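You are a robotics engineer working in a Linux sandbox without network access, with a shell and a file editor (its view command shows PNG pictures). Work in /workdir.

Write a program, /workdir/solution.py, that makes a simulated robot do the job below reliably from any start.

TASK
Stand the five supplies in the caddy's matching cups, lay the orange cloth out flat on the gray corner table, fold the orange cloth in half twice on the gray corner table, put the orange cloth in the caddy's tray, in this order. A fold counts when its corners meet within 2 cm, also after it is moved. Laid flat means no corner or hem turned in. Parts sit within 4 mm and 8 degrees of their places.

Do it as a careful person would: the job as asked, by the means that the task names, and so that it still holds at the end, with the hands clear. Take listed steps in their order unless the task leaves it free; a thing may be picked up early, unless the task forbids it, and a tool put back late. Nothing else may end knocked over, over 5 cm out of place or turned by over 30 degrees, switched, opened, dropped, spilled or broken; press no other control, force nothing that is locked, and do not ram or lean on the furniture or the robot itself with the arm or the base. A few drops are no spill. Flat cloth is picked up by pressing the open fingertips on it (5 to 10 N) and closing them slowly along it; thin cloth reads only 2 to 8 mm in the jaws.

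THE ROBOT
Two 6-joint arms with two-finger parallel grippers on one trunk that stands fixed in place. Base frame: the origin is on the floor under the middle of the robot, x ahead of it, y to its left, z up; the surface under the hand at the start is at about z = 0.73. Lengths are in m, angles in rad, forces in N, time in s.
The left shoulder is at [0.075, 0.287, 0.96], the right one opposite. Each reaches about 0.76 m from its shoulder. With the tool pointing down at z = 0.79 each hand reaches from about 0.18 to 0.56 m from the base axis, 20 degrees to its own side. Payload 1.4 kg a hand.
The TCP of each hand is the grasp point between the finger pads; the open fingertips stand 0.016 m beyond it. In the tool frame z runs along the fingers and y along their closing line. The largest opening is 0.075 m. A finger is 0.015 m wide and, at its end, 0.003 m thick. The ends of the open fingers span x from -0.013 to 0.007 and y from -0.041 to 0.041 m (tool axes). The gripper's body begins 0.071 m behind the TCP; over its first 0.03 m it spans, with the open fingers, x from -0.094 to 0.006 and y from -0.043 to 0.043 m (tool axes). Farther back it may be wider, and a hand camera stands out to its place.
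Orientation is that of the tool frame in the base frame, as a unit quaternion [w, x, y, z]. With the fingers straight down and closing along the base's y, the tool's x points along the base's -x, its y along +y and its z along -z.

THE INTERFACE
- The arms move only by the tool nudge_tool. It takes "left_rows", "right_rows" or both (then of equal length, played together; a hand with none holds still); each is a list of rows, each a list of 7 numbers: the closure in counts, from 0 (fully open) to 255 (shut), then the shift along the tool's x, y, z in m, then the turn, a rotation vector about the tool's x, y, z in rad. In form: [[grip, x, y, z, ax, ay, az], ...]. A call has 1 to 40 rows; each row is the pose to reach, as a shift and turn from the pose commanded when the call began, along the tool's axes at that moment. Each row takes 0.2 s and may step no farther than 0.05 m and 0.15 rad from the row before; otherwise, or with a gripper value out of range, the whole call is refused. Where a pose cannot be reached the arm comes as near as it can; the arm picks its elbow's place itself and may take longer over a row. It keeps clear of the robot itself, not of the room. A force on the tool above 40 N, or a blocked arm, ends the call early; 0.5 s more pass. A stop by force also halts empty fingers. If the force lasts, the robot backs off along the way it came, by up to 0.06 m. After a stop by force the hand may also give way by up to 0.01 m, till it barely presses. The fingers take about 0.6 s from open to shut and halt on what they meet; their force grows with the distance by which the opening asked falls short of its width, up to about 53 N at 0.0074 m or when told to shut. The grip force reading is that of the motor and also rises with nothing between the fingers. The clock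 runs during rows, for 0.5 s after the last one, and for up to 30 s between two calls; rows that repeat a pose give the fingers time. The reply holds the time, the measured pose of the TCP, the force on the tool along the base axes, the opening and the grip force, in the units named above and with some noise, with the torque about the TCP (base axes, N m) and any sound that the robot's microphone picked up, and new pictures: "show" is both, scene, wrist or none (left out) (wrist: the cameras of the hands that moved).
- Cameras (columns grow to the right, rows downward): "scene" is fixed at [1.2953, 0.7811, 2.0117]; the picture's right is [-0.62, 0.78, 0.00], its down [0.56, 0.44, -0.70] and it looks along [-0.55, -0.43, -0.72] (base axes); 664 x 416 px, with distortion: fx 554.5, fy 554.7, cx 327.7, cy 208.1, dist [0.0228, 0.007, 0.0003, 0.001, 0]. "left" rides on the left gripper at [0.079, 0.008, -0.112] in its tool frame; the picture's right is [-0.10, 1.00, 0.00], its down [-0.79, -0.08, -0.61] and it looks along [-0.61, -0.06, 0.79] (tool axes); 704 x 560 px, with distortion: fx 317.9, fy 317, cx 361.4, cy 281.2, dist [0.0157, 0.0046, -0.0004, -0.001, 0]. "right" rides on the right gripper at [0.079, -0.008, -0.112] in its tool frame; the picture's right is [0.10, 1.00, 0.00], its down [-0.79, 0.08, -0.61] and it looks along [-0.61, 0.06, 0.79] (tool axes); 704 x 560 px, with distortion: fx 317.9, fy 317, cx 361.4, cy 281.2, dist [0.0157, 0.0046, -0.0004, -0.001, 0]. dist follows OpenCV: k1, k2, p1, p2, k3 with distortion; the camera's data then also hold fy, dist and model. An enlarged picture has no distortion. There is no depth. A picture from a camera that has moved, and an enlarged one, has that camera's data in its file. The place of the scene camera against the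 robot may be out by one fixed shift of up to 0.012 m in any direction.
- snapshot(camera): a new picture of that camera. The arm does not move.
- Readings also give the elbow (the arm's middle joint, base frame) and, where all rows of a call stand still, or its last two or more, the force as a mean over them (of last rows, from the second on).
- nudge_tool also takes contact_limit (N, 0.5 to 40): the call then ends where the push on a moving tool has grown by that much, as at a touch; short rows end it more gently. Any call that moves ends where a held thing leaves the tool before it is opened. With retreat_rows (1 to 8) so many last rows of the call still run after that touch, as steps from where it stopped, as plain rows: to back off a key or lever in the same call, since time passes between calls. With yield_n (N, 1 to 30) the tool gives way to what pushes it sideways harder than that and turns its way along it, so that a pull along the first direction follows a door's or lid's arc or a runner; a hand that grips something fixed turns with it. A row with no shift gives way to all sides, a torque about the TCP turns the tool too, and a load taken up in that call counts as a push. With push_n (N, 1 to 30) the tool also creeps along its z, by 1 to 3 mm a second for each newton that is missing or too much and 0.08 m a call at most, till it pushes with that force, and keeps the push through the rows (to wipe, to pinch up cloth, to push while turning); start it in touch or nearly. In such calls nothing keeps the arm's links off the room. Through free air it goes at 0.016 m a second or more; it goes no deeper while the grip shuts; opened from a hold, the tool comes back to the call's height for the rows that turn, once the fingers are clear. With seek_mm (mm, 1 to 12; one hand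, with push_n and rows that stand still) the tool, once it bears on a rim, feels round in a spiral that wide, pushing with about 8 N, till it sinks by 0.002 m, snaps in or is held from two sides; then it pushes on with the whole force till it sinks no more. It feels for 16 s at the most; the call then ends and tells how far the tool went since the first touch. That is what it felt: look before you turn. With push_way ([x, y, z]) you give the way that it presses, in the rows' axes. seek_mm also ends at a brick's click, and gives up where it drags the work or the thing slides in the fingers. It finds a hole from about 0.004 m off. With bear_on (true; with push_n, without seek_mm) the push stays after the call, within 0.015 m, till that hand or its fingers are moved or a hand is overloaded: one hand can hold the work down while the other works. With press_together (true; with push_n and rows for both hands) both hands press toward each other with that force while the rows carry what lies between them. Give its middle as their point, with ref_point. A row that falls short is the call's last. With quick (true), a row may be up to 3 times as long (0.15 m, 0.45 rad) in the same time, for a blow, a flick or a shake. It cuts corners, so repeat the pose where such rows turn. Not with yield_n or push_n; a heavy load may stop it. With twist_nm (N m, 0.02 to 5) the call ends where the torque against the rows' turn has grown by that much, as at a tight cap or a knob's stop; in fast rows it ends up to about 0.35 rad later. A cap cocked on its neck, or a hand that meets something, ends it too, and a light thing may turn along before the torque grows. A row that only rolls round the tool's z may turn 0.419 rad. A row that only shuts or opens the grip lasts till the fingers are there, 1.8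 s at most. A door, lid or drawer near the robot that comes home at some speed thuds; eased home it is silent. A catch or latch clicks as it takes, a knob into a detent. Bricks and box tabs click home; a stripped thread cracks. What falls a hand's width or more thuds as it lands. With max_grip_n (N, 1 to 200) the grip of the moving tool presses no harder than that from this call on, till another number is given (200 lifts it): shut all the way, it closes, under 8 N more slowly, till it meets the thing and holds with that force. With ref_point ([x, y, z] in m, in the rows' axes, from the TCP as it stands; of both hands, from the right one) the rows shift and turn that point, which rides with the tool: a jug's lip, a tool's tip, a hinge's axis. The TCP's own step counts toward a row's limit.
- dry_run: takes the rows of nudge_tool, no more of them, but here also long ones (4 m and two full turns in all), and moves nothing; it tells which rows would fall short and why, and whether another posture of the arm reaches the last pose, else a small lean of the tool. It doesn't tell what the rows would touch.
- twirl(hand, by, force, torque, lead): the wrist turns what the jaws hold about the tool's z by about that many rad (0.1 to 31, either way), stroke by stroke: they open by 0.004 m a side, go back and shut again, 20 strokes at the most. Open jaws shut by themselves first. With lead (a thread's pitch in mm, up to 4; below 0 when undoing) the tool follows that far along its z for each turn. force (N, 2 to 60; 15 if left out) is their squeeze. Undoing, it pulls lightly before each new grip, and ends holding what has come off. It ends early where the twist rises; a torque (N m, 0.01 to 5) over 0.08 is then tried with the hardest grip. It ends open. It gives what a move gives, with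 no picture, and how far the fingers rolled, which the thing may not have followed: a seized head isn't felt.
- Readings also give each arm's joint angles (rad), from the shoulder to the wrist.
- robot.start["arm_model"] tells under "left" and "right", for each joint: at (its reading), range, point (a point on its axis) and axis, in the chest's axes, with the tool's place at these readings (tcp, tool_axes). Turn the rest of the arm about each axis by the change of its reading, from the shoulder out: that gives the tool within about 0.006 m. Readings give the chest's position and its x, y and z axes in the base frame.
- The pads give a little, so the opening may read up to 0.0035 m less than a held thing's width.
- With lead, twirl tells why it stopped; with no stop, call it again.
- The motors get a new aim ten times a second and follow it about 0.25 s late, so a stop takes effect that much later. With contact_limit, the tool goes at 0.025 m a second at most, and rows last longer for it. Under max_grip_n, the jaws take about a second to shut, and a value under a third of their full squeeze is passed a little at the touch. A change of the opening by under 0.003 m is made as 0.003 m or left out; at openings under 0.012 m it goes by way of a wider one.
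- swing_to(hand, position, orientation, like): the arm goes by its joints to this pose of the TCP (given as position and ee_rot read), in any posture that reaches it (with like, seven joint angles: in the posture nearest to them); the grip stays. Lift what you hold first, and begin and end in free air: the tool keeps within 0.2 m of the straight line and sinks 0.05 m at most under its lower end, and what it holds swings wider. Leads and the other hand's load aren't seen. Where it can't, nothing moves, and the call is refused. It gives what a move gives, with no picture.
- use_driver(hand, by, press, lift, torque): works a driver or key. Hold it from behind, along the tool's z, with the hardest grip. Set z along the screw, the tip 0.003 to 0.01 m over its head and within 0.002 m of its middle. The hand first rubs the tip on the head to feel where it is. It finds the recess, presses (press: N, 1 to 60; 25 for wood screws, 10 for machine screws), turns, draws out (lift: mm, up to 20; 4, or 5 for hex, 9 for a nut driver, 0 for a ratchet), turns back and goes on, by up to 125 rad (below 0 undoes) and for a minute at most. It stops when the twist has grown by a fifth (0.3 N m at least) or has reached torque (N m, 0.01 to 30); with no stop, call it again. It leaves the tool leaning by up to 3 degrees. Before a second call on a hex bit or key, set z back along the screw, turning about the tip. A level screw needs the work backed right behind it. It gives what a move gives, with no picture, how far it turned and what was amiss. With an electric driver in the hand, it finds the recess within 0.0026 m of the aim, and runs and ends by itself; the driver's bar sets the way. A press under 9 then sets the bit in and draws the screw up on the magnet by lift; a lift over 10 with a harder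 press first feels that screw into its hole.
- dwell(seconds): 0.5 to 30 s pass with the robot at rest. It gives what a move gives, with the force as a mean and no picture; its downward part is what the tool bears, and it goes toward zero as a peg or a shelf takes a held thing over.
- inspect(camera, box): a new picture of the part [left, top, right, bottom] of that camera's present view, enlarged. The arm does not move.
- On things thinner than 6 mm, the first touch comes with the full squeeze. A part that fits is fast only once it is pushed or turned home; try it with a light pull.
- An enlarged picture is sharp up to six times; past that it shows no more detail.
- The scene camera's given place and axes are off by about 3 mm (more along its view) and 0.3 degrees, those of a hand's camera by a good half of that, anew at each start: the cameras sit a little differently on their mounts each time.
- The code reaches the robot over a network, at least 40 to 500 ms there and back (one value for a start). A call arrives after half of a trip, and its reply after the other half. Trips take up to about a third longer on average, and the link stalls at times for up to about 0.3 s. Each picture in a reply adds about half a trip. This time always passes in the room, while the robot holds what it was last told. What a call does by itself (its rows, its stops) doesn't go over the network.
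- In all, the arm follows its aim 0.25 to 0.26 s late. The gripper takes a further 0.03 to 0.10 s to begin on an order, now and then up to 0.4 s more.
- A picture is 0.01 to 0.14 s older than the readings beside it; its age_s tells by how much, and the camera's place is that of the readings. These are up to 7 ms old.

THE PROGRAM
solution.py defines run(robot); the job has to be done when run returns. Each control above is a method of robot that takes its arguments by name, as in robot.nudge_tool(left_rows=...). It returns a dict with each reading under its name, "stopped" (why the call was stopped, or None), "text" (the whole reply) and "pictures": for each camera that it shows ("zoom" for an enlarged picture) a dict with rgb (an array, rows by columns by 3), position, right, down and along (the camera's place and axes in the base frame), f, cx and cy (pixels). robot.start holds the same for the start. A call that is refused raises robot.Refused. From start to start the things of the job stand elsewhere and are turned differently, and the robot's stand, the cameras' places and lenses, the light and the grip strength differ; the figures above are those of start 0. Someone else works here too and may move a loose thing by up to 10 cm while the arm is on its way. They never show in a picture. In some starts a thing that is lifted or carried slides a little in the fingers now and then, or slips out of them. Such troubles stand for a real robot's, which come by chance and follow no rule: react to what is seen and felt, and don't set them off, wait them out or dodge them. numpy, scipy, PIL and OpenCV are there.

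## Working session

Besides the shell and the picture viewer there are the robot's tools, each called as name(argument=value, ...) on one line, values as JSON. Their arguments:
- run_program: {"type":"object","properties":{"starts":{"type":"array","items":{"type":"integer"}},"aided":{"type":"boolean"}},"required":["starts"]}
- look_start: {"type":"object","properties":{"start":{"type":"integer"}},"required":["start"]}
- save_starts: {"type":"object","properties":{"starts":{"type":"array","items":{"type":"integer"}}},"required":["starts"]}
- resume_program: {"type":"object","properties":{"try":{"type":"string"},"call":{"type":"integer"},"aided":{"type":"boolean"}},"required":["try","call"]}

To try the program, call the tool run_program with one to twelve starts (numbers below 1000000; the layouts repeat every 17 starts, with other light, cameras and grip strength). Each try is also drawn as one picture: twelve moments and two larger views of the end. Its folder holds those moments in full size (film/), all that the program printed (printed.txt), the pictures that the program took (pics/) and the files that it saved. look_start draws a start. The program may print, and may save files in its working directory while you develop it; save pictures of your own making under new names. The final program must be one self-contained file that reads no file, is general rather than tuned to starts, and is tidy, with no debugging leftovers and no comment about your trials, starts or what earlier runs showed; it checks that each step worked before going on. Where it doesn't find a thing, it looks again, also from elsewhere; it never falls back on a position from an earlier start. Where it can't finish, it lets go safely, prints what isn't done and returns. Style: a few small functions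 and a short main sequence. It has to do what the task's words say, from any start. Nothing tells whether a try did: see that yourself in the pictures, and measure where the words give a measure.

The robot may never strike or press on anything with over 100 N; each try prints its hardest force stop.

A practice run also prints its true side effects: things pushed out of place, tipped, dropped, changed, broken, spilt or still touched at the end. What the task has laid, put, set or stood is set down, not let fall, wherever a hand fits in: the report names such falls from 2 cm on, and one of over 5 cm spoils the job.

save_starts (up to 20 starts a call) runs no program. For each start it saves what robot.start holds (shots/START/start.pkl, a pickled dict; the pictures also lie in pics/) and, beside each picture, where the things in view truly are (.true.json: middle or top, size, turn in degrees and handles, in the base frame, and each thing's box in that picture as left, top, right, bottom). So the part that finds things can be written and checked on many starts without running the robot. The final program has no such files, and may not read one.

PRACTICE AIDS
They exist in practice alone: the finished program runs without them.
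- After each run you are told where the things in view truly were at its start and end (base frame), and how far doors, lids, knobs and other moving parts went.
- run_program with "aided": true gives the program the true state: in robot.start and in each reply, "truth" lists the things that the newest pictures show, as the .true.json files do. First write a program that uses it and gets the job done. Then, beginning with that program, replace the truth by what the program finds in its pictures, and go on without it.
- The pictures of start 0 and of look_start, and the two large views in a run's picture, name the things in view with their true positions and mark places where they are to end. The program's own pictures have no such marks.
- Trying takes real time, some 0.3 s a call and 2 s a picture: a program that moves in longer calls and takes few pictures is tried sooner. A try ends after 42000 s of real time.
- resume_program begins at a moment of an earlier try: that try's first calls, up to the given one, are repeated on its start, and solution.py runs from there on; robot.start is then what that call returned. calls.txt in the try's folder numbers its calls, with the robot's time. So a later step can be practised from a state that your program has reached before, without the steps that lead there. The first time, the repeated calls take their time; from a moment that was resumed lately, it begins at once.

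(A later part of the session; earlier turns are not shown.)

```bash
cd /workdir; cat src/a_base.py
```

```text
"""Stands five supplies in a caddy's cups, lays a cloth flat, folds it twice and puts it in the caddy's tray.

Everything is found with the hand cameras. The caddy doubles as the calibration target of both arms.
A pose is a pair (position, axes as the columns of a matrix) in the base frame.
"""
import contextlib
import copy
import functools
import itertools

import cv2
import numpy as np
from scipy.linalg import block_diag
from scipy.ndimage import gaussian_filter1d, map_coordinates
from scipy.optimize import least_squares
from scipy.spatial import ConvexHull
from scipy.spatial.transform import Rotation

TABLE = .73
TRANSIT = TABLE + .2
UP = np.array([0., 0., 1.])
FULL_OPENING = .075
FINGERTIP = .016
CAMERA = np.array([.079, 0, -.112])
HUES = dict(red=(2, 14, .3), yellow=(52, 12, .4), green=(125, 38, .15),  # hue, spread, least saturation
            teal=(186, 17, .2), blue=(218, 16, .3), purple=(266, 24, .25))


class Failed(Exception):
    """A step did not work."""


# ---------------------------------------------------------------- geometry

def turn(vector):
    return Rotation.from_rotvec(vector).as_matrix()


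def turn_of(matrix):
    return Rotation.from_matrix(matrix).as_rotvec()


def norm(v):
    return np.linalg.norm(v, axis=-1)


def unit(v):
    return v / (norm(v)[..., None] + 1e-12)


def way(heading):
    return np.array([np.cos(heading), np.sin(heading), 0.])


def heading_of(v):
    return np.arctan2(v[1], v[0])


def level(point, z):
    return np.array([point[0], point[1], z])


def hand_axes(heading, tilt=0.):
    """Tool axes with the fingers down, leaning toward `heading` by `tilt`, and the camera behind them."""
    return turn(heading * UP) @ np.diag([-1., 1., -1.]) @ turn([0, -tilt, 0])


def frame_of(axis, side):
    """Axes with z along `axis` and y as near to `side` as can be."""
    x = unit(np.cross(side, axis))
    return np.transpose([x, np.cross(unit(axis), x), unit(axis)])


def raised(pose, by):
    return pose[0] + by * UP, pose[1]


def twisted(pose, twist):
    return pose[0] + twist[:3], turn(twist[3:]) @ pose[1]


def between(a, b, share):
    return a[0] + share * (b[0] - a[0]), a[1] @ turn(share * turn_of(a[1].T @ b[1]))


def apart(a, b):
    """How far two poses differ, a turn of 1 rad counting as 6 cm."""
    return norm(a[0] - b[0]) + .06 * norm(turn_of(a[1].T @ b[1]))


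def lever(point, pivot):
    """Maps a small shift and turn about `pivot` to the twist that it gives at `point`."""
    return np.block([[np.eye(3), np.cross(point - pivot, np.eye(3))], [np.zeros((3, 3)), np.eye(3)]])


def cross_entropy(score, mean, cov, floor, rounds, count=600):
    """Maximises score(samples, round) by refitting a Gaussian to its best samples."""
    rng = np.random.default_rng(0)
    for step in range(rounds):
        samples = rng.multivariate_normal(mean, cov, count)
        best = samples[np.argsort(-score(samples, step))[:count // 25]]
        mean, cov = best.mean(0), 1.5 * np.cov(best.T) + np.diag(np.square(floor))
    return mean


# ---------------------------------------------------------------- the robot

def box(x, y, z):
    return np.array(list(itertools.product(x, y, z)))


def hand_parts(opening):
    """The corners of the hand's convex parts in the tool frame: fingertips, finger roots, plate, motors and camera."""
    knuckle = box((-.035, .007), (0, .008), [-.012])
    tip = np.r_[box((-.013, .005), (0, .003), [FINGERTIP]), knuckle]
    root = np.r_[knuckle, box((-.098, .007), (0, .025), (-.05, -.06))]
    return [(part + [0, opening / 2, 0]) * [1, side, 1] for part in (tip, root) for side in (1, -1)] + [
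        box((-.098, .007), (-.045, .045), (-.061, -.1)), box((-.11, .02), (-.065, .065), (-.13, -.22)),
        np.r_[CAMERA + box((-.012, .012), (-.02, .02), (-.012, .012)), box([0], (-.02, .02), (-.085, -.125))]]


class Arm:
    """One arm: its kinematics, its latest readings and how far these are from the truth."""
    JOINTS = [0, 1, 3, 4, 5, 6]
    MASSES = np.array([1.4, 1., .45, .4, .7])
    SAG = np.array([0, .4, .4, 8, 13, 0]) * 1e-3
    STIFFNESS = np.array([80, 80, 80, 20, 10, 10])
    BACKLASH = np.array([1.7, .4, 0, .3, .5, .8]) * 1e-3

    def __init__(self, side, start, errors):
        model, chest = start['arm_model'][side], np.array(start['chest position'])
        self.side, self.errors = side, errors
        self.zero, self.limits, points, axes = (np.array(model[k])[self.JOINTS] for k in ('at', 'range', 'point', 'axis'))
        self.points, self.axes = points + chest, unit(axes)
        self.tool = model['tcp'] + chest, Rotation.from_matrix(np.transpose(model['tool_axes'])).as_matrix()
        self.limits[2, 0] = .38  # keeps the elbow from straightening
        self.shoulder, self.opening = self.points[0], FULL_OPENING
        self.q, self.last_way = self.zero, np.zeros(6)
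        self.read(start)

    def read(self, reply):
        q = np.array(reply[self.side + '_joint angles'])[self.JOINTS]
        self.last_way = np.where(abs(q - self.q) > .002, np.sign(q - self.q), self.last_way)
        self.q, self.width, self.push = q, reply[self.side + '_width'], reply[self.side + '_wrist_force'][2]
        w, *xyz = reply[self.side + '_ee_rot']
        self.reading = np.array(reply[self.side + '_position']), Rotation.from_quat([*xyz, w]).as_matrix()

    def chain(self, q):
        """The tool's pose, and a point on and the direction of each joint's axis."""
        axes, shift, points, lines = np.eye(3), np.zeros(3), [], []
        for line, point, angle in zip(self.axes, self.points, q - self.zero):
            points.append(axes @ point + shift)
            lines.append(axes @ line)
            axes = axes @ cv2.Rodrigues(line * angle)[0]
            shift = points[-1] - axes @ point
        return (axes @ self.tool[0] + shift, axes @ self.tool[1]), np.array(points), np.array(lines)

    def solve(self, pose, q=None, margin=.07):
        """Joint angles that reach the pose (near q, if that is given), or None."""
        if q is None:
            swing = heading_of(pose[0] - self.shoulder) - heading_of(self.tool[0] - self.shoulder)
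            q = np.r_[self.zero[0] + swing * self.axes[0, 2], .6, 1.4, 1., self.zero[4], 0]
        for _ in range(25):
            (p, axes), points, lines = self.chain(q)
            miss = np.r_[pose[0] - p, cv2.Rodrigues(pose[1] @ axes.T)[0].ravel()]
            if abs(miss).max() < 5e-4:
                return q
            jacobian = np.c_[np.cross(lines, p - points), lines]
            step = np.linalg.solve(jacobian @ jacobian.T + 2e-4 * np.eye(6), jacobian @ miss)
            q = np.clip(q + step * min(1, .6 / abs(step).max()), self.limits[:, 0] + margin, self.limits[:, 1] - margin)
        return None

    def reaches(self, pose, margin=.1):
        """Whether the tool can truly be brought to the pose, with the joints so far from their ends."""
        q = self.solve(pose, margin=0)
        return q is not None and self.solve(twisted(pose, -self.error_at(q)), q, margin) is not None

    def leaned(self, pose):
        """The pose with the fingers swung outward just enough to be in reach."""
        axis = np.cross(way(heading_of(pose[0] - self.shoulder)), UP)
        options = [(pose[0], turn(angle * axis) @ pose[1]) for angle in np.arange(0, 1, .1)]
        return next((option for margin in (.12, .03) for option in options if self.reaches(option, margin)), pose)

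    def route(self, pose, height):
        """Poses that lead straight up to `height`, across as the joints would go, and straight down to the pose."""
        ends = [[self.leaned((level(p, max(p[2], z)), axes)) for z in (min(p[2] + .04, height), height)] for p, axes in (self.pose, pose)]
        a, b = (self.solve(end[1], margin=0) for end in ends)
        across = [] if a is None or b is None else [self.chain(a + share * (b - a))[0] for share in (.25, .5, .75)]
        stops = ends[0] + [self.leaned((level(p, max(p[2], height)), axes)) for p, axes in across] + ends[1][::-1] + [pose]
        return [b for a, b in zip([self.pose] + stops, stops) if apart(a, b) > .001] or [pose]

    def reading_after(self, turns):
        """What the reading will be once the joints have turned by so much."""
        (p, axes), (q, turned) = self.chain(self.q)[0], self.chain(self.q + turns)[0]
        return self.reading[0] + q - p, turned @ axes.T @ self.reading[1]

    def straining(self, force):
        """The reading to aim for so that the soft joints push on what the fingertips touch with this force."""
        (p, axes), points, lines = self.chain(self.q)
        return self.reading_after(np.cross(lines, p + FINGERTIP * axes[:, 2] - points) @ force / self.STIFFNESS)

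    def steering(self, point, shift):
        """The reading that shifts a point riding with the hand: by the wrist alone if only x and y are given,
        and never by the elbow, which moves in jerks."""
        _, points, lines = self.chain(self.q)
        used = [0, 0, 0, 1, 1, 0] if len(shift) == 2 else [1, 1, 0, 1, 0, 0]
        turns = shift @ np.linalg.pinv(np.cross(lines, point - points)[:, :len(shift)] * np.c_[used])
        return self.reading_after(turns / max(1, abs(turns).max() / .05))

    def shapes(self):
        p, axes = self.pose
        return [p + part @ axes.T for part in hand_parts(self.width)]

    def error_model(self, q):
        """The twist from read to true pose is known + gain @ errors (joint offsets, then the arm's seat)."""
        (p, axes), points, lines = self.chain(q)
        jacobian = np.c_[np.cross(lines, p - points), lines].T
        centres = np.array([points[1:3].mean(0), points[2:4].mean(0), points[4], points[5], p + axes @ [-.03, 0, -.09]])
        load = [(np.cross(centres[max(j - 1, 0):] - points[j], -9.81 * UP) @ lines[j]) @ self.MASSES[max(j - 1, 0):]
                for j in range(6)]
        return jacobian @ (self.SAG * load - self.BACKLASH * self.last_way), np.c_[jacobian, lever(p, self.shoulder)]

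    def error_at(self, q):
        known, gain = self.error_model(q)
        return known + gain @ self.errors

    @property
    def pose(self):
        return twisted(self.reading, self.error_at(self.q))

    def readings_for(self, poses):
        """What the readings will be when the tool truly is at these poses."""
        q, result = self.q, []
        for pose in poses:
            solved = self.solve(twisted(pose, -self.error_at(q)), q, 0)
            q = q if solved is None else solved
            result.append(twisted(pose, -self.error_at(q)))
        return result

    def rows(self, readings, opening=None):
        """The rows that lead through these readings while the fingers go evenly to the opening."""
        (p, axes), rows, spin = self.reading, [], np.zeros(3)
        openings = np.linspace(self.opening, self.opening if opening is None else opening, len(readings) + 1)[1:]
        for (position, turned), self.opening in zip(readings, openings):
            short = turn_of(axes.T @ turned)
            spin = min(short, short - 2 * np.pi * unit(short), key=lambda v: norm(v - spin))
            rows.append(np.r_[255 * np.clip(1 - self.opening / FULL_OPENING, 0, 1), (position - p) @ axes, spin].tolist())
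        return rows


class Rig:
    """Both arms and one Kalman filter for the caddy's place (x, y, yaw) and the arms' errors."""
    ARM_SPREAD = [.012, .012, .012, .04, .04, .045, .015, .01, .006, .012, .018, .012]

    def __init__(self, robot):
        self.robot, self.supplies, self.soft, self.cloth = robot, new_supplies(), np.zeros((0, 3)), None
        self.state = np.zeros(27)
        self.cov = np.diag(np.r_[.02, .02, .1, self.ARM_SPREAD, self.ARM_SPREAD]) ** 2
        self.slots = dict(left=slice(3, 15), right=slice(15, 27))
        self.left, self.right = self.arms = [Arm(side, robot.start, self.state[slot]) for side, slot in self.slots.items()]
        for arm in self.arms:  # the tool's position, unlike its axes, is read to some millimetres
            self.update(self.gain(arm, arm.error_model(arm.q)[1])[:3], np.zeros(3), np.eye(3) * .006 ** 2)

    def gain(self, arm, part):
        whole = np.zeros((6, 27))
        whole[:, self.slots[arm.side]] = part
        return whole

    def update(self, gain, surprise, noise):
        blend = self.cov @ gain.T @ np.linalg.inv(gain @ self.cov @ gain.T + noise)
        self.state += blend @ surprise
        self.cov -= blend @ gain @ self.cov
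        return gain @ blend @ surprise

    @property
    def caddy(self):
        return level(self.state, TABLE), turn(self.state[2] * UP)

    def play(self, tracks, opening=None, **options):
        """One call that takes each arm through its list of readings."""
        reply = self.robot.nudge_tool(**{arm.side + '_rows': arm.rows(track, opening) for arm, track in tracks.items()}, **options)
        for arm in self.arms:
            arm.read(reply)
        return reply

    def move(self, paths, step=.035, **options):
        """Takes each arm through its list of poses, all in step. Returns why that was cut short, or None."""
        marks = {arm: [arm.reading] + arm.readings_for(poses) for arm, poses in paths.items()}
        tracks = {arm: [] for arm in paths}
        for legs in zip(*(zip(m, m[1:]) for m in marks.values())):
            count = 1 + int(max(max(norm(b[0] - a[0]) / step, norm(turn_of(a[1].T @ b[1])) / .12) for a, b in legs))
            for arm, (a, b) in zip(paths, legs):
                tracks[arm] += [between(a, b, (k + 1) / count) for k in range(count)]
        for first in range(0, len(tracks[arm]), 26):
            part = {arm: track[first:first + 26] for arm, track in tracks.items()}
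            stopped = self.play(part, **options)['stopped']
            if stopped or any(norm(arm.reading[0] - track[-1][0]) > .03 for arm, track in part.items()):
                return stopped or 'fell short'

    def allows(self, paths):
        """Whether the robot would follow the paths without coming too near to itself."""
        rows = {arm.side + '_rows': arm.rows(arm.readings_for(poses)) for arm, poses in paths.items()}
        try:
            return 'fall short' not in self.robot.dry_run(**rows)['text']
        except self.robot.Refused:
            return False

    def settle(self, targets, within=.002, tries=4):
        """Repeats small moves till the soft arms have truly arrived."""
        for _ in range(tries):
            off = {arm: [pose] for arm, pose in targets.items() if apart(arm.pose, pose) > within}
            if off:
                self.move(off, step=.02)

    def press(self, arm, force):
        """Bears down with so many newtons more."""
        aim = arm.straining(-force * UP)
        self.play({arm: [between(arm.reading, aim, k / 4) for k in (1, 2, 3, 4)]})

    def set_fingers(self, arms, opening, rows=1, **options):
        return self.play({arm: [arm.reading] * rows for arm in arms}, opening, **options)

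    def look(self, arm):
        return View(arm, self.play({arm: [arm.reading]}, show='wrist')['pictures'][arm.side])


class View:
    """A hand camera's picture, undistorted, with the hand's pose and a mask of what the hand leaves free."""

    def __init__(self, arm, picture):
        self.arm, self.reading, self.error = arm, arm.reading, arm.error_model(arm.q)
        self.correction = np.zeros(6)
        p, axes = arm.reading
        self.mount = (picture['position'] - p) @ axes, axes.T @ np.transpose([picture[k] for k in ('right', 'down', 'along')])
        self.lens = np.array([[picture['f'], 0, picture['cx'] - .5],
                              [0, picture.get('fy', picture['f']), picture['cy'] - .5], [0, 0, 1]])
        self.rgb, self.whole = (cv2.undistort(image, self.lens, np.array(picture.get('dist', [0.] * 5)))
                               for image in (picture['rgb'], np.ones(picture['rgb'].shape[:2], np.uint8)))
        self.hand = [self.pixels(part) for part in hand_parts(arm.width)[:5]]
        self.free = self.without([]).free

    def without(self, shapes, hand=True):
        """The same view with these convex sets of points masked out, and its own hand too unless told otherwise."""
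        view, free = copy.copy(self), self.whole.copy()
        ahead = self.pose[1] @ self.mount[1][:, 2]
        for pixels in hand * self.hand + [self.project(points) for points in shapes if ((points - self.eye) @ ahead).min() > .02]:
            cv2.fillConvexPoly(free, cv2.convexHull(pixels.round().astype(np.int32)), 0)
        view.free = cv2.erode(free, np.ones((5, 5), np.uint8), borderValue=0)
        return view

    @property
    def pose(self):
        return twisted(self.reading, self.error[0] + self.error[1] @ self.arm.errors + self.correction)

    @property
    def eye(self):
        p, axes = self.pose
        return p + axes @ self.mount[0]

    def pixels(self, local):
        seen = (local - self.mount[0]) @ self.mount[1] @ self.lens.T
        return seen[..., :2] / np.maximum(seen[..., 2:], .01)

    def project(self, points):
        p, axes = self.pose
        return self.pixels((points - p) @ axes)

    def ground(self, pixels, z=TABLE):
        """Where the pixels' rays meet the level plane at height z."""
        rays = np.c_[pixels, np.ones(len(pixels))] @ (self.pose[1] @ self.mount[1] @ np.linalg.inv(self.lens)).T
        return self.eye + rays * (z - self.eye[2]) / np.minimum(rays[:, 2:], -.05)

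    @functools.lru_cache(32)
    def colour(self, name):
        """How surely each pixel has the named colour, from 0 to 1."""
        smooth = cv2.GaussianBlur(self.rgb, (0, 0), .7).astype(np.float32) / 255
        h, s, v = cv2.split(cv2.cvtColor(smooth, cv2.COLOR_RGB2HSV))
        if name == 'white':
            pale = v * (1 - 1.5 * s)
            share = np.clip(2.5 * pale / np.median(pale[(s < .25) & (v > .25)]) - 2.6, 0, 1)
        elif name == 'gray':
            share = np.clip((.3 - s) / .12, 0, 1) * np.clip((v - .25) / .1, 0, 1)
        elif name in ('orange', 'any'):  # its saturation, with the table taken as neutral gray
            h, s, v = cv2.split(cv2.cvtColor(smooth / np.median(smooth[(s < .25) & (v > .25)], 0), cv2.COLOR_RGB2HSV))
            share = s if name == 'any' else s * (abs(h - 27) < 13) * (v > .65)
        else:
            hue, spread, saturation = HUES[name]
            share = np.exp(-(((h - hue + 180) % 360 - 180) / spread) ** 4)
            share *= np.clip((s - saturation) / .2, 0, 1) * np.clip(v / .08 - .5, 0, 1)
        return share * self.free

    @functools.lru_cache(8)
    def layers(self, name, blur):
        """Red, green, blue and the share of the named colour, blurred. A white label counts too, and so does shaded white."""
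        share = self.colour(name)
        if name == 'white':
            share = .6 * share + .4 * self.colour('gray')
        else:
            share = np.maximum(share, .8 * self.colour('white') * cv2.dilate(share, np.ones((41, 41), np.uint8)))
        return cv2.GaussianBlur(np.float32(np.dstack([self.rgb, share])), (0, 0), .8 * blur)


def sample(image, pixels):
    return map_coordinates(image, np.moveaxis(pixels[..., ::-1], -1, 0), order=1)


def plane(z, cell, low=(.1, -.9), high=(.9, .75)):
    """A grid of points on a level plane; its rows run along x."""
    x, y = np.meshgrid(np.arange(low[0], high[0], cell), np.arange(low[1], high[1], cell), indexing='ij')
    return np.stack([x, y, np.full_like(x, z)], -1)


def look_at(point, heading, tilt, distance, lead=.28):
    """The pose from which the point is seen `lead` rad ahead of the fingers' direction."""
    axes = hand_axes(heading, tilt)
    return point - axes @ (CAMERA + distance * np.array([-np.sin(lead), 0, np.cos(lead)])), axes


# ---------------------------------------------------------------- the caddy

CUPS = dict(blue=(.0915, .0125), red=(.057, .010), yellow=(.012, .023), purple=(-.0375, .0145), white=(-.084, .020))
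CUP_ROW, RIM, FLOOR = .102, .024, .004
PLATE, TRAY_END = (.107, .135), .065
CONTRAST = dict(green=(-.5, 1, -.5), blue=(0, -.7, 1), red=(1, -1, 0), yellow=(1, 0, -.3),
                purple=(.5, -.7, .7), white=(.5, 0, .5))


def caddy_outline(eye):
    """Points, tangents and colours of the caddy's silhouette and cup rims seen from `eye`, all in its own frame."""
    (x, y), found = PLATE, []
    corners = np.array([(-x, -y, 0), (x, -y, 0), (x, TRAY_END, 0), (x, y, 0), (-x, y, 0), (-x, TRAY_END, 0), (-x, -y, 0)])
    for a, b, height in zip(corners, corners[1:], (RIM, RIM, FLOOR, FLOOR, FLOOR, RIM)):
        along = unit(b - a)
        facing = (eye - a) @ np.cross(along, UP) > 0
        for point in a + np.arange(.015, norm(b - a) - .01, .008)[:, None] * along:
            if not (facing and point[1] == -y and abs(point[0]) < .07):  # the label breaks this edge
                found.append((point + UP * (.0015 if facing else height - .0005), along, 'green'))
    for name, (x, radius) in CUPS.items():
        for out in map(way, np.arange(20) * np.pi / 10):
            found.append(([x, CUP_ROW, RIM - .0005] + out * (radius + .0011), np.cross(UP, out), name))
    return map(np.array, zip(*found))


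def search_caddy(view):
    """The caddy's rough x, y and yaw by matching its plan against the view, and how well that matches."""
    cell = .005
    grid = plane(TABLE + .015, cell)
    pixels = view.project(grid)
    layers = [2 * view.colour('green') - view.free, sum(view.colour(name) for name in CUPS if name != 'white')]
    seen = np.float32([sample(layer, pixels) for layer in layers])
    patch, results = plane(0, cell, (-.2, -.2), (.2025, .2025)), []
    for yaw in np.arange(-np.pi, np.pi, .07):
        x, y, _ = np.moveaxis(patch @ turn(yaw * UP), -1, 0)
        outside = np.maximum(abs(x) - PLATE[0], abs(y) - PLATE[1])
        cups = np.any([np.hypot(x - at, y - CUP_ROW) < radius + .008 for at, radius in CUPS.values()], 0)
        plan = np.float32([(outside < 0) * ~cups * 1. - (outside > 0) * (outside < .025), 3. * cups])
        match = sum(cv2.filter2D(a, -1, b, borderType=cv2.BORDER_CONSTANT) for a, b in zip(seen, plan))
        results.append((match.max() / (outside < 0).sum(), *grid.reshape(-1, 3)[match.argmax(), :2], yaw))
    return max(results)


def fit_caddy(view, caddy, cov):
    """The twist of the hand that lays the caddy's outline on the picture, and its covariance; or None."""
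    origin, axes = caddy
    p, hand = view.pose
    points, tangents, names = caddy_outline((view.eye - origin) @ axes)
    points, tangents, edge = points @ axes.T + origin, tangents @ axes.T, names == 'green'

    def seen(places, twists):
        return view.pixels((places - p - twists[..., None, :3]) @ turn(twists[..., 3:]) @ hand)

    across = .006 * np.cross(tangents[edge], UP)

    def overlap(twists, step):
        blur = lambda image: cv2.GaussianBlur(image, (0, 0), max(6 - step, 1.5))
        green = blur(view.colour('green') - .5 * view.free)
        total = (sample(green, seen(points[edge] - across, twists)) - sample(green, seen(points[edge] + across, twists))).sum(1)
        for name in CUPS:
            total += sample(blur(view.colour(name)), seen(points[names == name], twists)).sum(1) * (.6 if name == 'white' else 2)
        return total - .5 * (twists @ np.linalg.inv(cov) * twists).sum(1)

    twist = cross_entropy(overlap, np.zeros(6), cov, [.0007] * 3 + [.002] * 3, 8)
    weights, prior = np.array([CONTRAST[name] for name in names]), np.linalg.cholesky(np.linalg.inv(4 * cov)).T
    for reach in 6, 4, 3, 2.5:
        at = seen(points, twist)
        along = unit(seen(points + 1e-4 * tangents, twist) - at)
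        targets, normals, ok = trace(view, at, along, reach, weights, ~edge)

        def misses(x):
            return ((seen(points, x) - targets) * normals).sum(1)[ok]

        fit = least_squares(lambda x: np.r_[misses(x), .5 * prior @ x], twist, loss='cauchy', f_scale=max(.4, reach / 8), x_scale=.01)
        twist = fit.x
    good = abs(misses(twist)) < 1.2
    visible = sample(view.free, at) > .9
    if good.sum() < max(30, .45 * visible.sum()) or (~edge[ok] & good).sum() < .17 * (visible & ~edge).sum() - 4:
        return None
    return twist, .6 ** 2 * np.linalg.inv(fit.jac.T @ fit.jac)


def trace(view, at, along, reach, weights=None, ridge=None):
    """Looks across each point of an outline for any edge nearby, or for a falling edge or a ridge of weighted colours."""
    normals = along[:, ::-1] * [-1, 1]
    offsets = np.arange(-reach - 4, reach + 4.01, .125)
    line = at[:, None] + normals[:, None] * offsets[:, None]
    image = view.rgb.astype(np.float32)
    values = sum(cv2.remap(image, np.float32(line + k * along[:, None]), None, cv2.INTER_CUBIC) for k in (-1, 0, 1)) / 3
    slope, bend = 8 * gaussian_filter1d(values, 7, 1, 1), 64 * gaussian_filter1d(values, 10, 1, 2)
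    strength = norm(slope) if weights is None else -(np.where(ridge[:, None, None], bend, slope) * weights[:, None]).sum(2)
    strength = strength[:, 32:-32]
    best = strength.argmax(1)
    ok = (strength.max(1) > 3) & (best > 0) & (best < strength.shape[1] - 1) & (sample(view.free, line).min(1) > 0)
    return at + normals * offsets[32 + best, None], normals, ok


def sight_caddy(rig, views, in_front=()):
    """Refines the filter and the views' own poses by the caddy in them, searching the first anew if that has moved."""
    noise = np.diag([.001] * 3 + [.0025] * 3) ** 2
    place, cov = rig.state[:3], rig.cov.copy()
    in_front = [*in_front, *(s.surface(s.in_cup(rig.caddy)) for s in rig.supplies if s.done)]
    for anew in (False, True) if place.any() else (True,):
        if anew:
            match, *place = search_caddy(views[0])
            if match < .3:
                return False
            cov[:3], cov[:, :3] = 0, 0
            cov[:3, :3] = np.diag([.012, .012, .07]) ** 2
        origin, sightings = level(place, TABLE), []
        for view in views:
            gain = rig.gain(view.arm, view.error[1])
            gain[:, :3] = -lever(view.pose[0], origin)[:, [0, 1, 5]]
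            expected = gain @ cov @ gain.T + noise
            clear = view.without(in_front + [shape for other in rig.arms if other is not view.arm for shape in other.shapes()])
            fit = fit_caddy(clear, (origin, turn(place[2] * UP)), expected + 4 * noise)
            if fit and (anew or fit[0] @ np.linalg.solve(expected + fit[1], fit[0]) < 40):
                sightings.append((view, gain, fit[0], noise + fit[1]))
        if sightings:
            seen, gains, twists, noises = zip(*sightings)
            rig.state[:3], rig.cov = place, cov
            explained = rig.update(np.concatenate(gains), np.concatenate(twists), block_diag(*noises))
            for view, correction in zip(seen, twists - explained.reshape(-1, 6)):
                view.correction = correction
            return True
    return False


def visit(rig, arm, poses):
    """Takes the arm to the first of the poses that it can reach; tells whether there was one."""
    for pose in poses:
        path = arm.reaches(pose, .07) and {arm: arm.route(pose, TRANSIT)}
        if path and rig.allows(path):
            rig.move(path, step=.045)
            return True
    return False


def park(rig, *arms):
    """Raises the hands and takes them to their own sides."""
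    homes = {arm: (np.array([.28, 1.4 * arm.shoulder[1], 1.02]), hand_axes(0)) for arm in arms}
    rig.move({arm: [arm.leaned((level(arm.pose[0], max(arm.pose[0][2], .96)), arm.pose[1])), homes[arm]] for arm in arms}, step=.045)


def calibrate(rig, arm):
    """Views the caddy from several sides, till its place and this arm's errors are known."""
    sightings = 0
    for swing, tilt, shift in (0, .2, 0), (.9, .15, .15), (-.9, .15, -.15), (0, .6, .3), (.5, .45, -.3), (-.5, .45, 0), (0, 0, 0):
        point = rig.caddy[0] if rig.state[:3].any() else np.array([.42, -.18 + shift, TABLE])
        heading = heading_of(point - arm.shoulder)
        if visit(rig, arm, (look_at(point, heading + swing * less, tilt + more, .37)
                            for less in (1, .6) for more in (0, .2, -.2, -.4, .4))):
            sightings += sight_caddy(rig, [rig.look(arm)])
        if sightings == 4:
            return
    if sightings < 2:
        raise Failed('the caddy was not found')


def view_caddy(rig):
    """Views of the caddy from two sides by the right hand, by which its place is refined."""
    arm, (origin, axes), views = rig.right, rig.caddy, []
    arm.opening, point = 0, origin + .03 * axes[:, 1]
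    for swings in (.4, .2, 0), (-.4, -.6, -.2):
        if visit(rig, arm, (look_at(point, heading_of(axes[:, 1]) + swing, tilt, .35) for swing in swings for tilt in (.3, .5, .1))):
            views.append(rig.look(arm))
    if not views or not sight_caddy(rig, views):
        calibrate(rig, arm)
    return views
```

```bash
cd /workdir; cat src/e_see.py; cat dev/c.sh dev/mk.sh; cat dev/exp32.py; cat dev/log2.py; cat dev/dbg.py; cat dev/sup.py
```

```text
# ---------------------------------------------------------------- seeing the cloth

SIDE, CLOTH_CELL = .302, .002


def orange_at(view, points):
    """Whether the view shows cloth at the points; it looks paler the more aslant it is seen."""
    return sample(view.colour('orange'), view.project(points)) > .1 + .45 * unit(view.eye - points)[..., 2]


def depth_in(mask):
    return cv2.distanceTransform(np.uint8(mask), cv2.DIST_L2, 5) * CLOTH_CELL


class Outline:
    """The cloth as the views show it from above. Its corners go round from the near right one to the near left one."""

    def __init__(self, views, z=TABLE + .002):
        grid = plane(z, CLOTH_CELL, (.1, -.5), (.9, .8))
        steepness = np.array([unit(view.eye - grid)[..., 2] ** 3 for view in views])  # seen aslant, wood looks orange too
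        seen = np.array([sample(view.free, view.project(grid)) for view in views])
        orange = (steepness * (2 * np.array([orange_at(view, grid) for view in views]) - 1. * seen)).sum(0) > 0
        orange = depth_in(depth_in(~orange) < .009) > .009  # closes the holes that sheen leaves
        labels = cv2.connectedComponents(np.uint8(depth_in(orange) > .016))[1]
        sizes = np.bincount(labels.ravel(), steepness.max(0).ravel(), 2)[1:] * CLOTH_CELL ** 2
        mask = orange & (depth_in(labels != 1 + sizes.argmax()) < .028)
        self.points, self.area, self.found = grid[mask], mask.sum() * CLOTH_CELL ** 2, sizes.max() > .001
        self.whole = self.found and seen.any(0)[depth_in(~mask) < .005].all()
        if self.found:
            middle, _, angle = cv2.minAreaRect(np.float32(self.points[:, :2]))
            self.middle, self.yaw = level(middle, z), np.radians((angle + 45) % 90 - 45)
            self.corners = np.array([self.points[np.argmax(self.points @ way(self.yaw + k * np.pi / 4))] for k in (-3, -1, 1, 3)])
            self.ahead = unit(np.array([-1, 1, 1, -1]) @ self.corners)
            self.size = np.ptp(self.points @ turn(self.yaw * UP), axis=0)[:2]
            depth = depth_in(mask)
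            self.inner = grid[depth > min(.042, .7 * depth.max())]

    def folded(self, times):
        """Whether it has the shape of the flat cloth folded in half so many times."""
        size = SIDE / np.array([1 + (times > 0), 1 + (times > 1)])
        return (abs(np.sort(self.size) - size) < .033).all() and self.area > .84 * size.prod()


def see_cloth(rig, point):
    """Looks down at the cloth with the left hand, from more places if need be, till all its outline has been seen."""
    arm, views = rig.left, []
    arm.opening = 0
    for swing, shift in (-.9, 0), (.3, 0), (-.6, -.15), (0, .1), (-1.2, 0), (0, -.3):
        aim = level(point, TABLE) + [0, shift, 0]
        heading = heading_of(aim - arm.shoulder)
        if visit(rig, arm, (look_at(aim, heading + swing * less, tilt, distance, .42)
                            for distance in (.45, .4) for less in (1, .6) for tilt in (.1, .3, -.1, .5, .7))):
            views.append(rig.look(arm))
            cloth = Outline(views)
            if cloth.whole:
                rig.cloth = cloth
                return cloth
            if cloth.found:
                point = cloth.points.mean(0) - [0, shift, 0]
    raise Failed('the cloth was not found')


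def corner_in(view, near, outward):
    """The cloth's corner that points `outward` near the given point, as this view shows it; or None."""
    grid = level(near, 0) + plane(TABLE + .003, .001, (-.05, -.05), (.05, .05))
    points = grid[cv2.morphologyEx(np.uint8(orange_at(view, grid)), cv2.MORPH_OPEN, np.ones((3, 3))) > 0]
    if len(points) < 100:
        return None
    corner = points[np.argsort(points @ outward)[-4:]].mean(0)
    clear = sample(view.free, view.project(corner + .002 * unit(outward))[None])[0] and abs(corner - near)[:2].max() < .047
    return corner if clear else None


def hem_ends(view, ends, out):
    """The ends of the hem that faces `out`, found near the given ones; or None."""
    along = unit(ends[1] - ends[0])
    ends = [corner_in(view, end, out + sign * along) for end, sign in zip(ends, (-1, 1))]
    return None if any(end is None for end in ends) else np.array(ends)


def hem_middle(view, ends, out):
    """The middle of that hem, which may be bowed."""
    ends = hem_ends(view, ends, out)
    if ends is None:
        raise Failed('the cloth has moved')
    along = unit(ends[1] - ends[0])
    out, offsets = unit(out - (out @ along) * along), np.r_[-.045:-.024:.005, .025:.046:.005]
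    lines = ends.mean(0) + offsets[:, None, None] * along + np.arange(-.03, .03, .001)[:, None] * out
    return ends.mean(0) + (.001 * np.median(orange_at(view, lines).sum(1)) - .03) * out


def gap_before(view, tip, ahead, side):
    """How far a folded edge lies ahead of a fingertip on the table, seen on this side of it."""
    lines = tip + side * np.arange(.005, .03, .005)[:, None, None] * np.cross(ahead, UP) + np.arange(0, .06, .001)[:, None] * ahead
    cloth = np.median(sample(view.colour('any'), view.project(lines)), 0) > .4
    if cloth[0] or not cloth.any():
        raise Failed('the cloth has moved')
    return .001 * cloth.argmax()
# usage: sh dev/c.sh STATE_RUN|- FILES...
cd /workdir; sh dev/mk.sh; S=$1; shift; cat dev/prog.py dev/dbg.py dev/sup.py dev/log2.py > solution.py; [ $S != - ] && python dev/state.py $S >> solution.py; for f in "$@"; do cat dev/$f.py >> solution.py; done; python dev/lint.py solution.py
#!/bin/bash
cd /workdir; cat src/[a-z]_*.py > dev/prog.py
DBG['cap']=900
stand_supplies=skip_supplies
import sys
def corners(rig,name,c,rad=.15):
    t=tr(zoom(rig,c,rad,name),'orange cloth'); DBG['C']=np.array(t['own_corners']) if t else DBG.get('C',np.zeros((4,3))); DBG['top']=t and mm(t['top_z']-TABLE); return DBG['C']
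def truth():
    t=tr(DBG['r'],'orange cloth'); return np.array(t['own_corners']) if t else None
def spread(C): return '=%d/%d'%tuple(1e3*max(norm((a-b)[:n]) for a in C for b in C) for n in(3,2))
def show(rig,name,c,rad=.125):
    C=corners(rig,name,c,rad); m=level(C.mean(0),TABLE); log(name,spread(C),[mm(C[i]-m) for i in(3,0,1,2)],'top',DBG['top']); return C
def around(owner,name,before=None,after=None):
    f=getattr(owner,name) if owner else globals()[name]
    def g(*a,**k):
        before and before(*a,**k)
        try: r=f(*a,**k)
        except Failed as e:
            if DBG.get('e') is not e: log('FAILED in',name,e)
            DBG['e']=e; raise
        after and after(r,*a,**k); return r
    g.__name__=name; setattr(owner,name,g) if owner else globals().__setitem__(name,g)
def _seen(c,rig,p):
    C=truth(); o=''
    if C is not None: o=spread(C) if c.size.max()<.22 else [mm((C[i]-C[j])[:2]) for i,j in((1,2),(0,3))] if c.size.min()<.22 else ''
    log('see',mm(c.size),'a%.0f'%(c.area*1e3),mm(c.middle[:2]),'%.0f'%np.degrees(c.yaw),[n for n in(0,1,2) if c.folded(n)],o)
around(None,'see_cloth',after=_seen)
_mv=Rig.move
def _m(s,paths,*a,**k):
    st=_mv(s,paths,*a,**k)
    if st and (st!='fell short' or sys._getframe(1).f_code.co_name!='slide'): log('MOVE',''.join(a.side[0] for a in paths),st[:80])
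    return st
Rig.move=_m
_jp=Jaw.pose
def _p(s,point,height,heading,slope,swing=0.,roll=0.):
    r=_jp(s,point,height,heading,slope,swing,roll); want=turn(heading*UP)@turn([0,slope,0])@turn(s.side*swing*UP)@[[0,0,1],[-s.side,0,0],[0,-s.side,0]]@turn(roll*UP); d=norm(turn_of(want.T@r[1]))
    if d>.02: DBG.setdefault('alt',[]).append(s.arm.side[0]+'%.0f'%np.degrees(d))
    return r
Jaw.pose=_p
alt=lambda:' '.join(DBG.pop('alt',[]))
W=lambda rig:m1([a.width for a in (rig.right,rig.left)])
def near_pair(C,p): return C[np.argsort(norm(C-p))[:2]]
around(None,'slide'); around(None,'pinch'); around(FirstFold,'take',after=lambda r,s:log(' took',W(s.rig),mm(s.swings)))
around(FirstFold,'lay',after=lambda r,s:log(' laid',W(s.rig),alt()))
def _s0(jaw,nose,heading,*a): DBG['scoop']=nose,turn((heading-np.pi/2)*UP); DBG['C0']=corners(jaw.rig,'scoop0',nose+[0,.06,0],.15)
def _s1(r,jaw,nose,heading,*a):
    R=DBG['scoop'][1]; C=corners(jaw.rig,'scoop',nose+[0,.03,0],.1); log(' scoop',W(jaw.rig)[0],'tip',mm((jaw.tip-level(nose,TABLE))@R),'moved',[mm((c-b)@R)[:2] for c,b in zip(C,DBG['C0'])],alt())
around(None,'scoop',_s0,_s1)
def _shut0(s,rise):
    if s.arm.side=='left':
        s.rig.look(s.arm); s.rig.look(s.rig.right); C=corners(s.rig,'traced',s.tip,.1); log(' traced tip',mm(s.tip-[0,0,TABLE]),round(s.arm.push),'A',[mm(a-s.tip) for a in near_pair(C,s.tip)])
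    else: s.rig.look(s.arm); s.rig.look(s.rig.left)
around(Jaw,'shut',_shut0)
def _clamp(r,s):
    s.rig.look(s.rig.left); C=corners(s.rig,'clamped',s.left.tip,.1); log(' clamped',W(s.rig),'yaw %.0f'%np.degrees(s.yaw),'flap',mm(s.flap[:2]),'span',mm(s.span),'A',[mm((a-s.left.tip)@turn(s.yaw*UP)) for a in near_pair(C,s.left.tip)],alt())
around(SecondFold,'clamp',after=_clamp); around(SecondFold,'line_up')
_ci=corner_in
def corner_in(view,near,outward):
    r=_ci(view,near,outward); C=truth()
    if C is not None:
        P=near_pair(C,near if r is None else r); t=P[np.argmax(P@outward)]; DBG.setdefault('ci',[]).append(None if r is None else mm((r-t)[:2]))
    return r
def _aim(r,s):
    C=truth(); C=DBG['C'] if C is None else C; tip=s.left.tip; o=np.argsort(C[:,2])
    log('  aim far',mm(s.far[:2]),'go',mm((r-tip)[:2]),'h',mm(tip[2]-TABLE),'T',[mm(t-tip) for t in C[o[2:]]],'ci',DBG.pop('ci',''),W(s.rig),alt())
around(SecondFold,'aim',after=_aim)
def _down(s): s.rig.look(s.rig.right); corners(s.rig,'down',s.far-[.05,.05,0],.11)
around(SecondFold,'let_go',_down,lambda r,s:show(s.rig,'fold2',s.far-[.07,.07,0])); around(SecondFold,'turn_over')
def _open0(s,opening,rows,*a):
    if s.arm.side=='left':
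        C=corners(s.rig,'opening',s.tip,.1); o=np.argsort(C[:,2]); DBG['tip']=s.tip; log('  opening h',mm(s.tip[2]-TABLE),'B',[mm((b-s.tip)[:2]) for b in C[o[:2]]],'T',[mm(t-s.tip) for t in C[o[2:]]])
def _open1(r,s,opening,rows,*a):
    s.rig.look(s.arm)
    if s.arm.side=='left': C=corners(s.rig,'opened',s.tip,.1); log('  opened',[mm(C[i]-level(DBG['tip'],TABLE)) for i in(3,0,1,2)])
around(Jaw,'open',_open0,_open1)
def _carry(r,s,*a): s.rig.look(s.rig.right); show(s.rig,'in',s.jaw.tip); log('  ',W(s.rig)[0],alt())
around(Stowing,'carry',after=_carry)
around(None,'swivel',after=lambda r,rig,p,y:y<1.4 and show(rig,'turned',rig.cloth.middle) is None)
def _tray(r,s):
    o,a=s.rig.caddy; C=show(s.rig,'tray',o+a@TRAY); log(' K',mm((C.mean(0)-o)@a-TRAY))
around(Stowing,'let_go',after=_tray)
for _n in 'lay_flat','fold_once','fold_again','put_in_tray': around(None,_n,after=lambda r,rig,n=_n:log('OK',n))
around(None,'set_free',lambda rig:log('SET FREE',W(rig)))
def skip_supplies(rig):
    for s in rig.supplies: s.done=True
def resumed(robot):
    import base64
    d=pickle.loads(base64.b64decode(STATE)); r=robot.start; DBG['r']=r; robot.start=dict(r,arm_model=d['arm_model']); robot.start.pop('pictures',None)
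    rig=Rig(robot); rig.state[:]=d['state']; rig.cov=d['cov']; skip_supplies(rig)
    for a in rig.arms: a.opening=a.width
    return rig
_run=run
def run(robot):
    try: _run(robot)
    except TimeUp: print('time up')

_he=hem_ends
def hem_ends(view,ends,out):
    r=_he(view,ends,out)
    if r is None: log('  no hem ends',view.arm.side)
    elif view.arm.width<.01: log('  pinched',view.arm.side[0],mm(norm((r-fingertip(view.pose))[:,:2])),m1((fingertip(view.pose)-DBG['mid'])@unit(r[1]-r[0])))
    return r
around(None,'hem_middle',after=lambda r,*a:DBG.update(mid=r))
def _laid(s):
    s.rig.look(s.rig.left); C=corners(s.rig,'laid',s.end+[.07,0,0],.2); log(' held',[mm((C[i]-C[j])[:2]) for i,j in((1,2),(0,3))])
around(FirstFold,'let_go',_laid)
around(None,'gap_before',after=lambda r,*a:log('  gap',mm(r)))

# ---- dev helpers
import os,pickle,time
np.set_printoptions(suppress=True,precision=3,linewidth=200)
START=int(os.getcwd().split('start')[-1]) if 'start' in os.getcwd() else 0
DBG=dict(n=0)
def tr(r,name): return next((t for t in r.get('truth',[]) if t['name']==name),None)
def zoom(rig,c,rad,name):
    robot=rig.robot
    if 's' not in DBG: DBG['s']=robot.start['pictures']['scene'] if 'scene' in robot.start.get('pictures',{}) else robot.snapshot(camera='scene')['pictures']['scene']
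    p=DBG['s']; d=np.array(c)-p['position']; z=d@p['along']; u=np.array([p['f']*(d@p['right'])/z+p['cx'],p['f']*(d@p['down'])/z+p['cy']]); w=rad*p['f']/z
    H,W=p['rgb'].shape[:2]; u=np.clip(u,[w*1.3,w*.82],[W-1-w*1.3,H-1-w*.82])
    r=robot.inspect(camera='scene',box=[int(b) for b in(u[0]-w*1.3,u[1]-w*.82,u[0]+w*1.3,u[1]+w*.82)])
    DBG['n']+=1; cv2.imwrite('z%02d_%s.jpg'%(DBG['n'],name),r['pictures']['zoom']['rgb'][...,::-1]); return r
def keep(view,name):
    DBG['n']+=1; cv2.imwrite('z%02d_%s.jpg'%(DBG['n'],name),view.rgb[...,::-1])
def gaps(r):
    t=tr(r,'orange cloth')
    if not t: return None
    C=np.array(t['own_corners']); return [int(1e3*norm(C[i]-C[j])) for i,j in((0,1),(2,3),(1,2),(0,3),(0,2),(1,3))]
_call=Rig.play
def _logged(self,tracks,opening=None,**k):
    r=_call(self,tracks,opening,**k); k.update({a.side+'_rows':t for a,t in tracks.items()}); DBG['c']=DBG.get('c',0)+1; DBG['r']=r
    opts={a:(len(b) if a.endswith('rows') else np.round(b,2).tolist() if isinstance(b,list) else b) for a,b in k.items()}
    extra={a:b for a,b in r.items() if not a.startswith(('left','right','chest','stopped in')) and a not in('t','text','truth','pictures','stopped')}
    with open('trace.txt','a') as f:
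        print(DBG['c'],r['t'],opts,*[f"| {a.side[0]} {a.pose[0]} q{a.q.round(2)} w{a.width} F{r[a.side+'_wrist_force']}" for a in self.arms if a.side+'_rows' in k],[l for l in r['text'].split('\n') if not l.startswith(('left_','right_','chest','t:','truth')) and 'png' not in l and 'joints allow' not in l and l] or '',file=f)
    #with open('texts.txt','a') as f: print(DBG['c'],[l for l in r['text'].split('\n') if not l.startswith(('left_','right_','chest','t:','truth'))],'\n',file=f)
    if r['t']>DBG.get('cap',400): raise TimeUp()
    return r
class TimeUp(Exception): pass
Rig.play=_logged
def dump(view,tag,**k):
    d={a:b for a,b in view.__dict__.items() if a not in('maps','free','whole','rgb','arm')}
    with open('views.pkl','ab') as f: pickle.dump(dict(tag=tag,t=DBG['r']['t'],view=d|dict(arm=view.arm.__dict__),jpg=cv2.imencode('.jpg',view.rgb,[cv2.IMWRITE_JPEG_QUALITY,95])[1],whole=cv2.imencode('.png',view.whole)[1],truth=DBG['r'].get('truth'),**k),f)
NAMES=dict(white='alcohol bottle',purple='glue stick',yellow='grease jar',red='needle tube',blue='oil bottle')
mm=lambda v:np.round(np.array(v)*1e3).astype(int).tolist()
m1=lambda v:np.round(np.array(v)*1e3,1).tolist()
def log(*a):
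    with open('log.txt','a') as f: print('%.0f'%DBG['r']['t'],*[str(x).replace(', ',',') for x in a],file=f)
def wrap(name,show,owner=None):
    f=getattr(owner,name) if owner else globals()[name]
    def g(*a,**k):
        r=f(*a,**k); log(name,show(r,*a,**k)); return r
    setattr(owner,name,g) if owner else globals().__setitem__(name,g)
_look=Rig.look
def _l(self,arm):
    v=_look(self,arm); DBG['v']=v; DBG.setdefault('T',{}).update({t['name']:t for t in DBG['r'].get('truth') or []})
    dump(v,'look',state=self.state.copy(),cov=self.cov.copy(),done=[s.done for s in self.supplies],arms=[dict(a.__dict__) for a in self.arms]); return v
Rig.look=_l
_allows=Rig.allows
def _a(self,paths):
    rows={arm.side+'_rows':arm.rows(arm.readings_for(poses)) for arm,poses in paths.items()}
    try: t=self.robot.dry_run(**rows)['text']
    except self.robot.Refused as e: t='fall short refused '+str(e)
    if 'fall short' in t:
        with open('dry.txt','a') as f: print(DBG['r']['t'],[(a.side,len(p),p[-1][0]) for a,p in paths.items()],t[:130].replace('\n',' '),file=f)
    return 'fall short' not in t
Rig.allows=_a

def _reg(r,rig,s,held0,**k):
    held,c=r; place=in_room(twisted(rig.right.pose,c),held); t=DBG['T'].get(s.name); k=DBG['T'].get('green caddy'); o=''
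    if t and k:
        C=(level(k['centre'],TABLE),turn(np.radians(k['yaw'])*UP)); o=f"err{mm(place[:3]-s.in_cup(rig.caddy)[:3]-(t['centre']-s.in_cup(C)[:3]))} tilt {np.degrees(np.arccos(place[5])):.0f}/{t['tilt']}"
    return f"{s.colour} held{mm(held[:3])} {np.degrees(np.arctan2(-held[3],-held[5])):.0f} corr{mm(c[:3])} off{mm(place[:3]-s.half*place[3:]-s.in_cup(rig.caddy)[:3]+s.half*UP)} m{DBG['m']} {o}"
_fit=Supply.fit
def _f(self,*a,**k): r=_fit(self,*a,**k); DBG['m']=r[1].round(1).tolist(); DBG['ms']=DBG.get('ms',[])[-1:]+[r[1].round(2).tolist()]; return r
Supply.fit=_f
_steer=Landing.steer
def _s(self,*shifts): _steer(self,*shifts); DBG.setdefault('st',[]).append(('W' if len(shifts[0])==2 else '')+','.join(map(str,mm(self.off)))+'/%.0f'%self.arm.push)
Landing.steer=_s
wrap('aim',lambda r,l,h:(len(DBG.get('st',[])),DBG.pop('st',[0])[-1:]),Landing); wrap('enter',lambda r,l:(bool(r),' '.join(DBG.pop('st',[]))),Landing); wrap('rest',lambda r,l:' '.join(DBG.pop('st',[])),Landing)
wrap('regard',_reg); wrap('take',lambda r,rig,s,g,o:(s.colour,r is not None and mm(r[:3]),rig.right.width,DBG['m'])); wrap('put',lambda r,rig,s,h,g,*a:(s.colour,g,bool(s.done)))
wrap('survey',lambda r,rig,*a:[(s.colour,s.place is not None and int(s.place[5]>.9)) for s in rig.supplies if not s.done]); 
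def _cc(r,rig,s):
    t=DBG['T'].get(s.name); k=DBG['T'].get('green caddy'); o=t and k and (mm(t['centre']-s.in_cup((level(k['centre'],TABLE),turn(np.radians(k['yaw'])*UP)))[:3]),t['tilt'])
    return s.colour,bool(s.done),DBG['ms'][-2:],o
wrap('check_cup',_cc)
def begin(robot):
    rig=Rig(robot); rig.set_fingers(rig.arms,0); park(rig,*rig.arms)
    for arm in rig.arms: calibrate(rig,arm); park(rig,arm)
    return rig
def run_supplies(robot):
    rig=begin(robot)
    try: stand_supplies(rig)
    except Failed as e: print(e)
    park(rig,rig.right)
```

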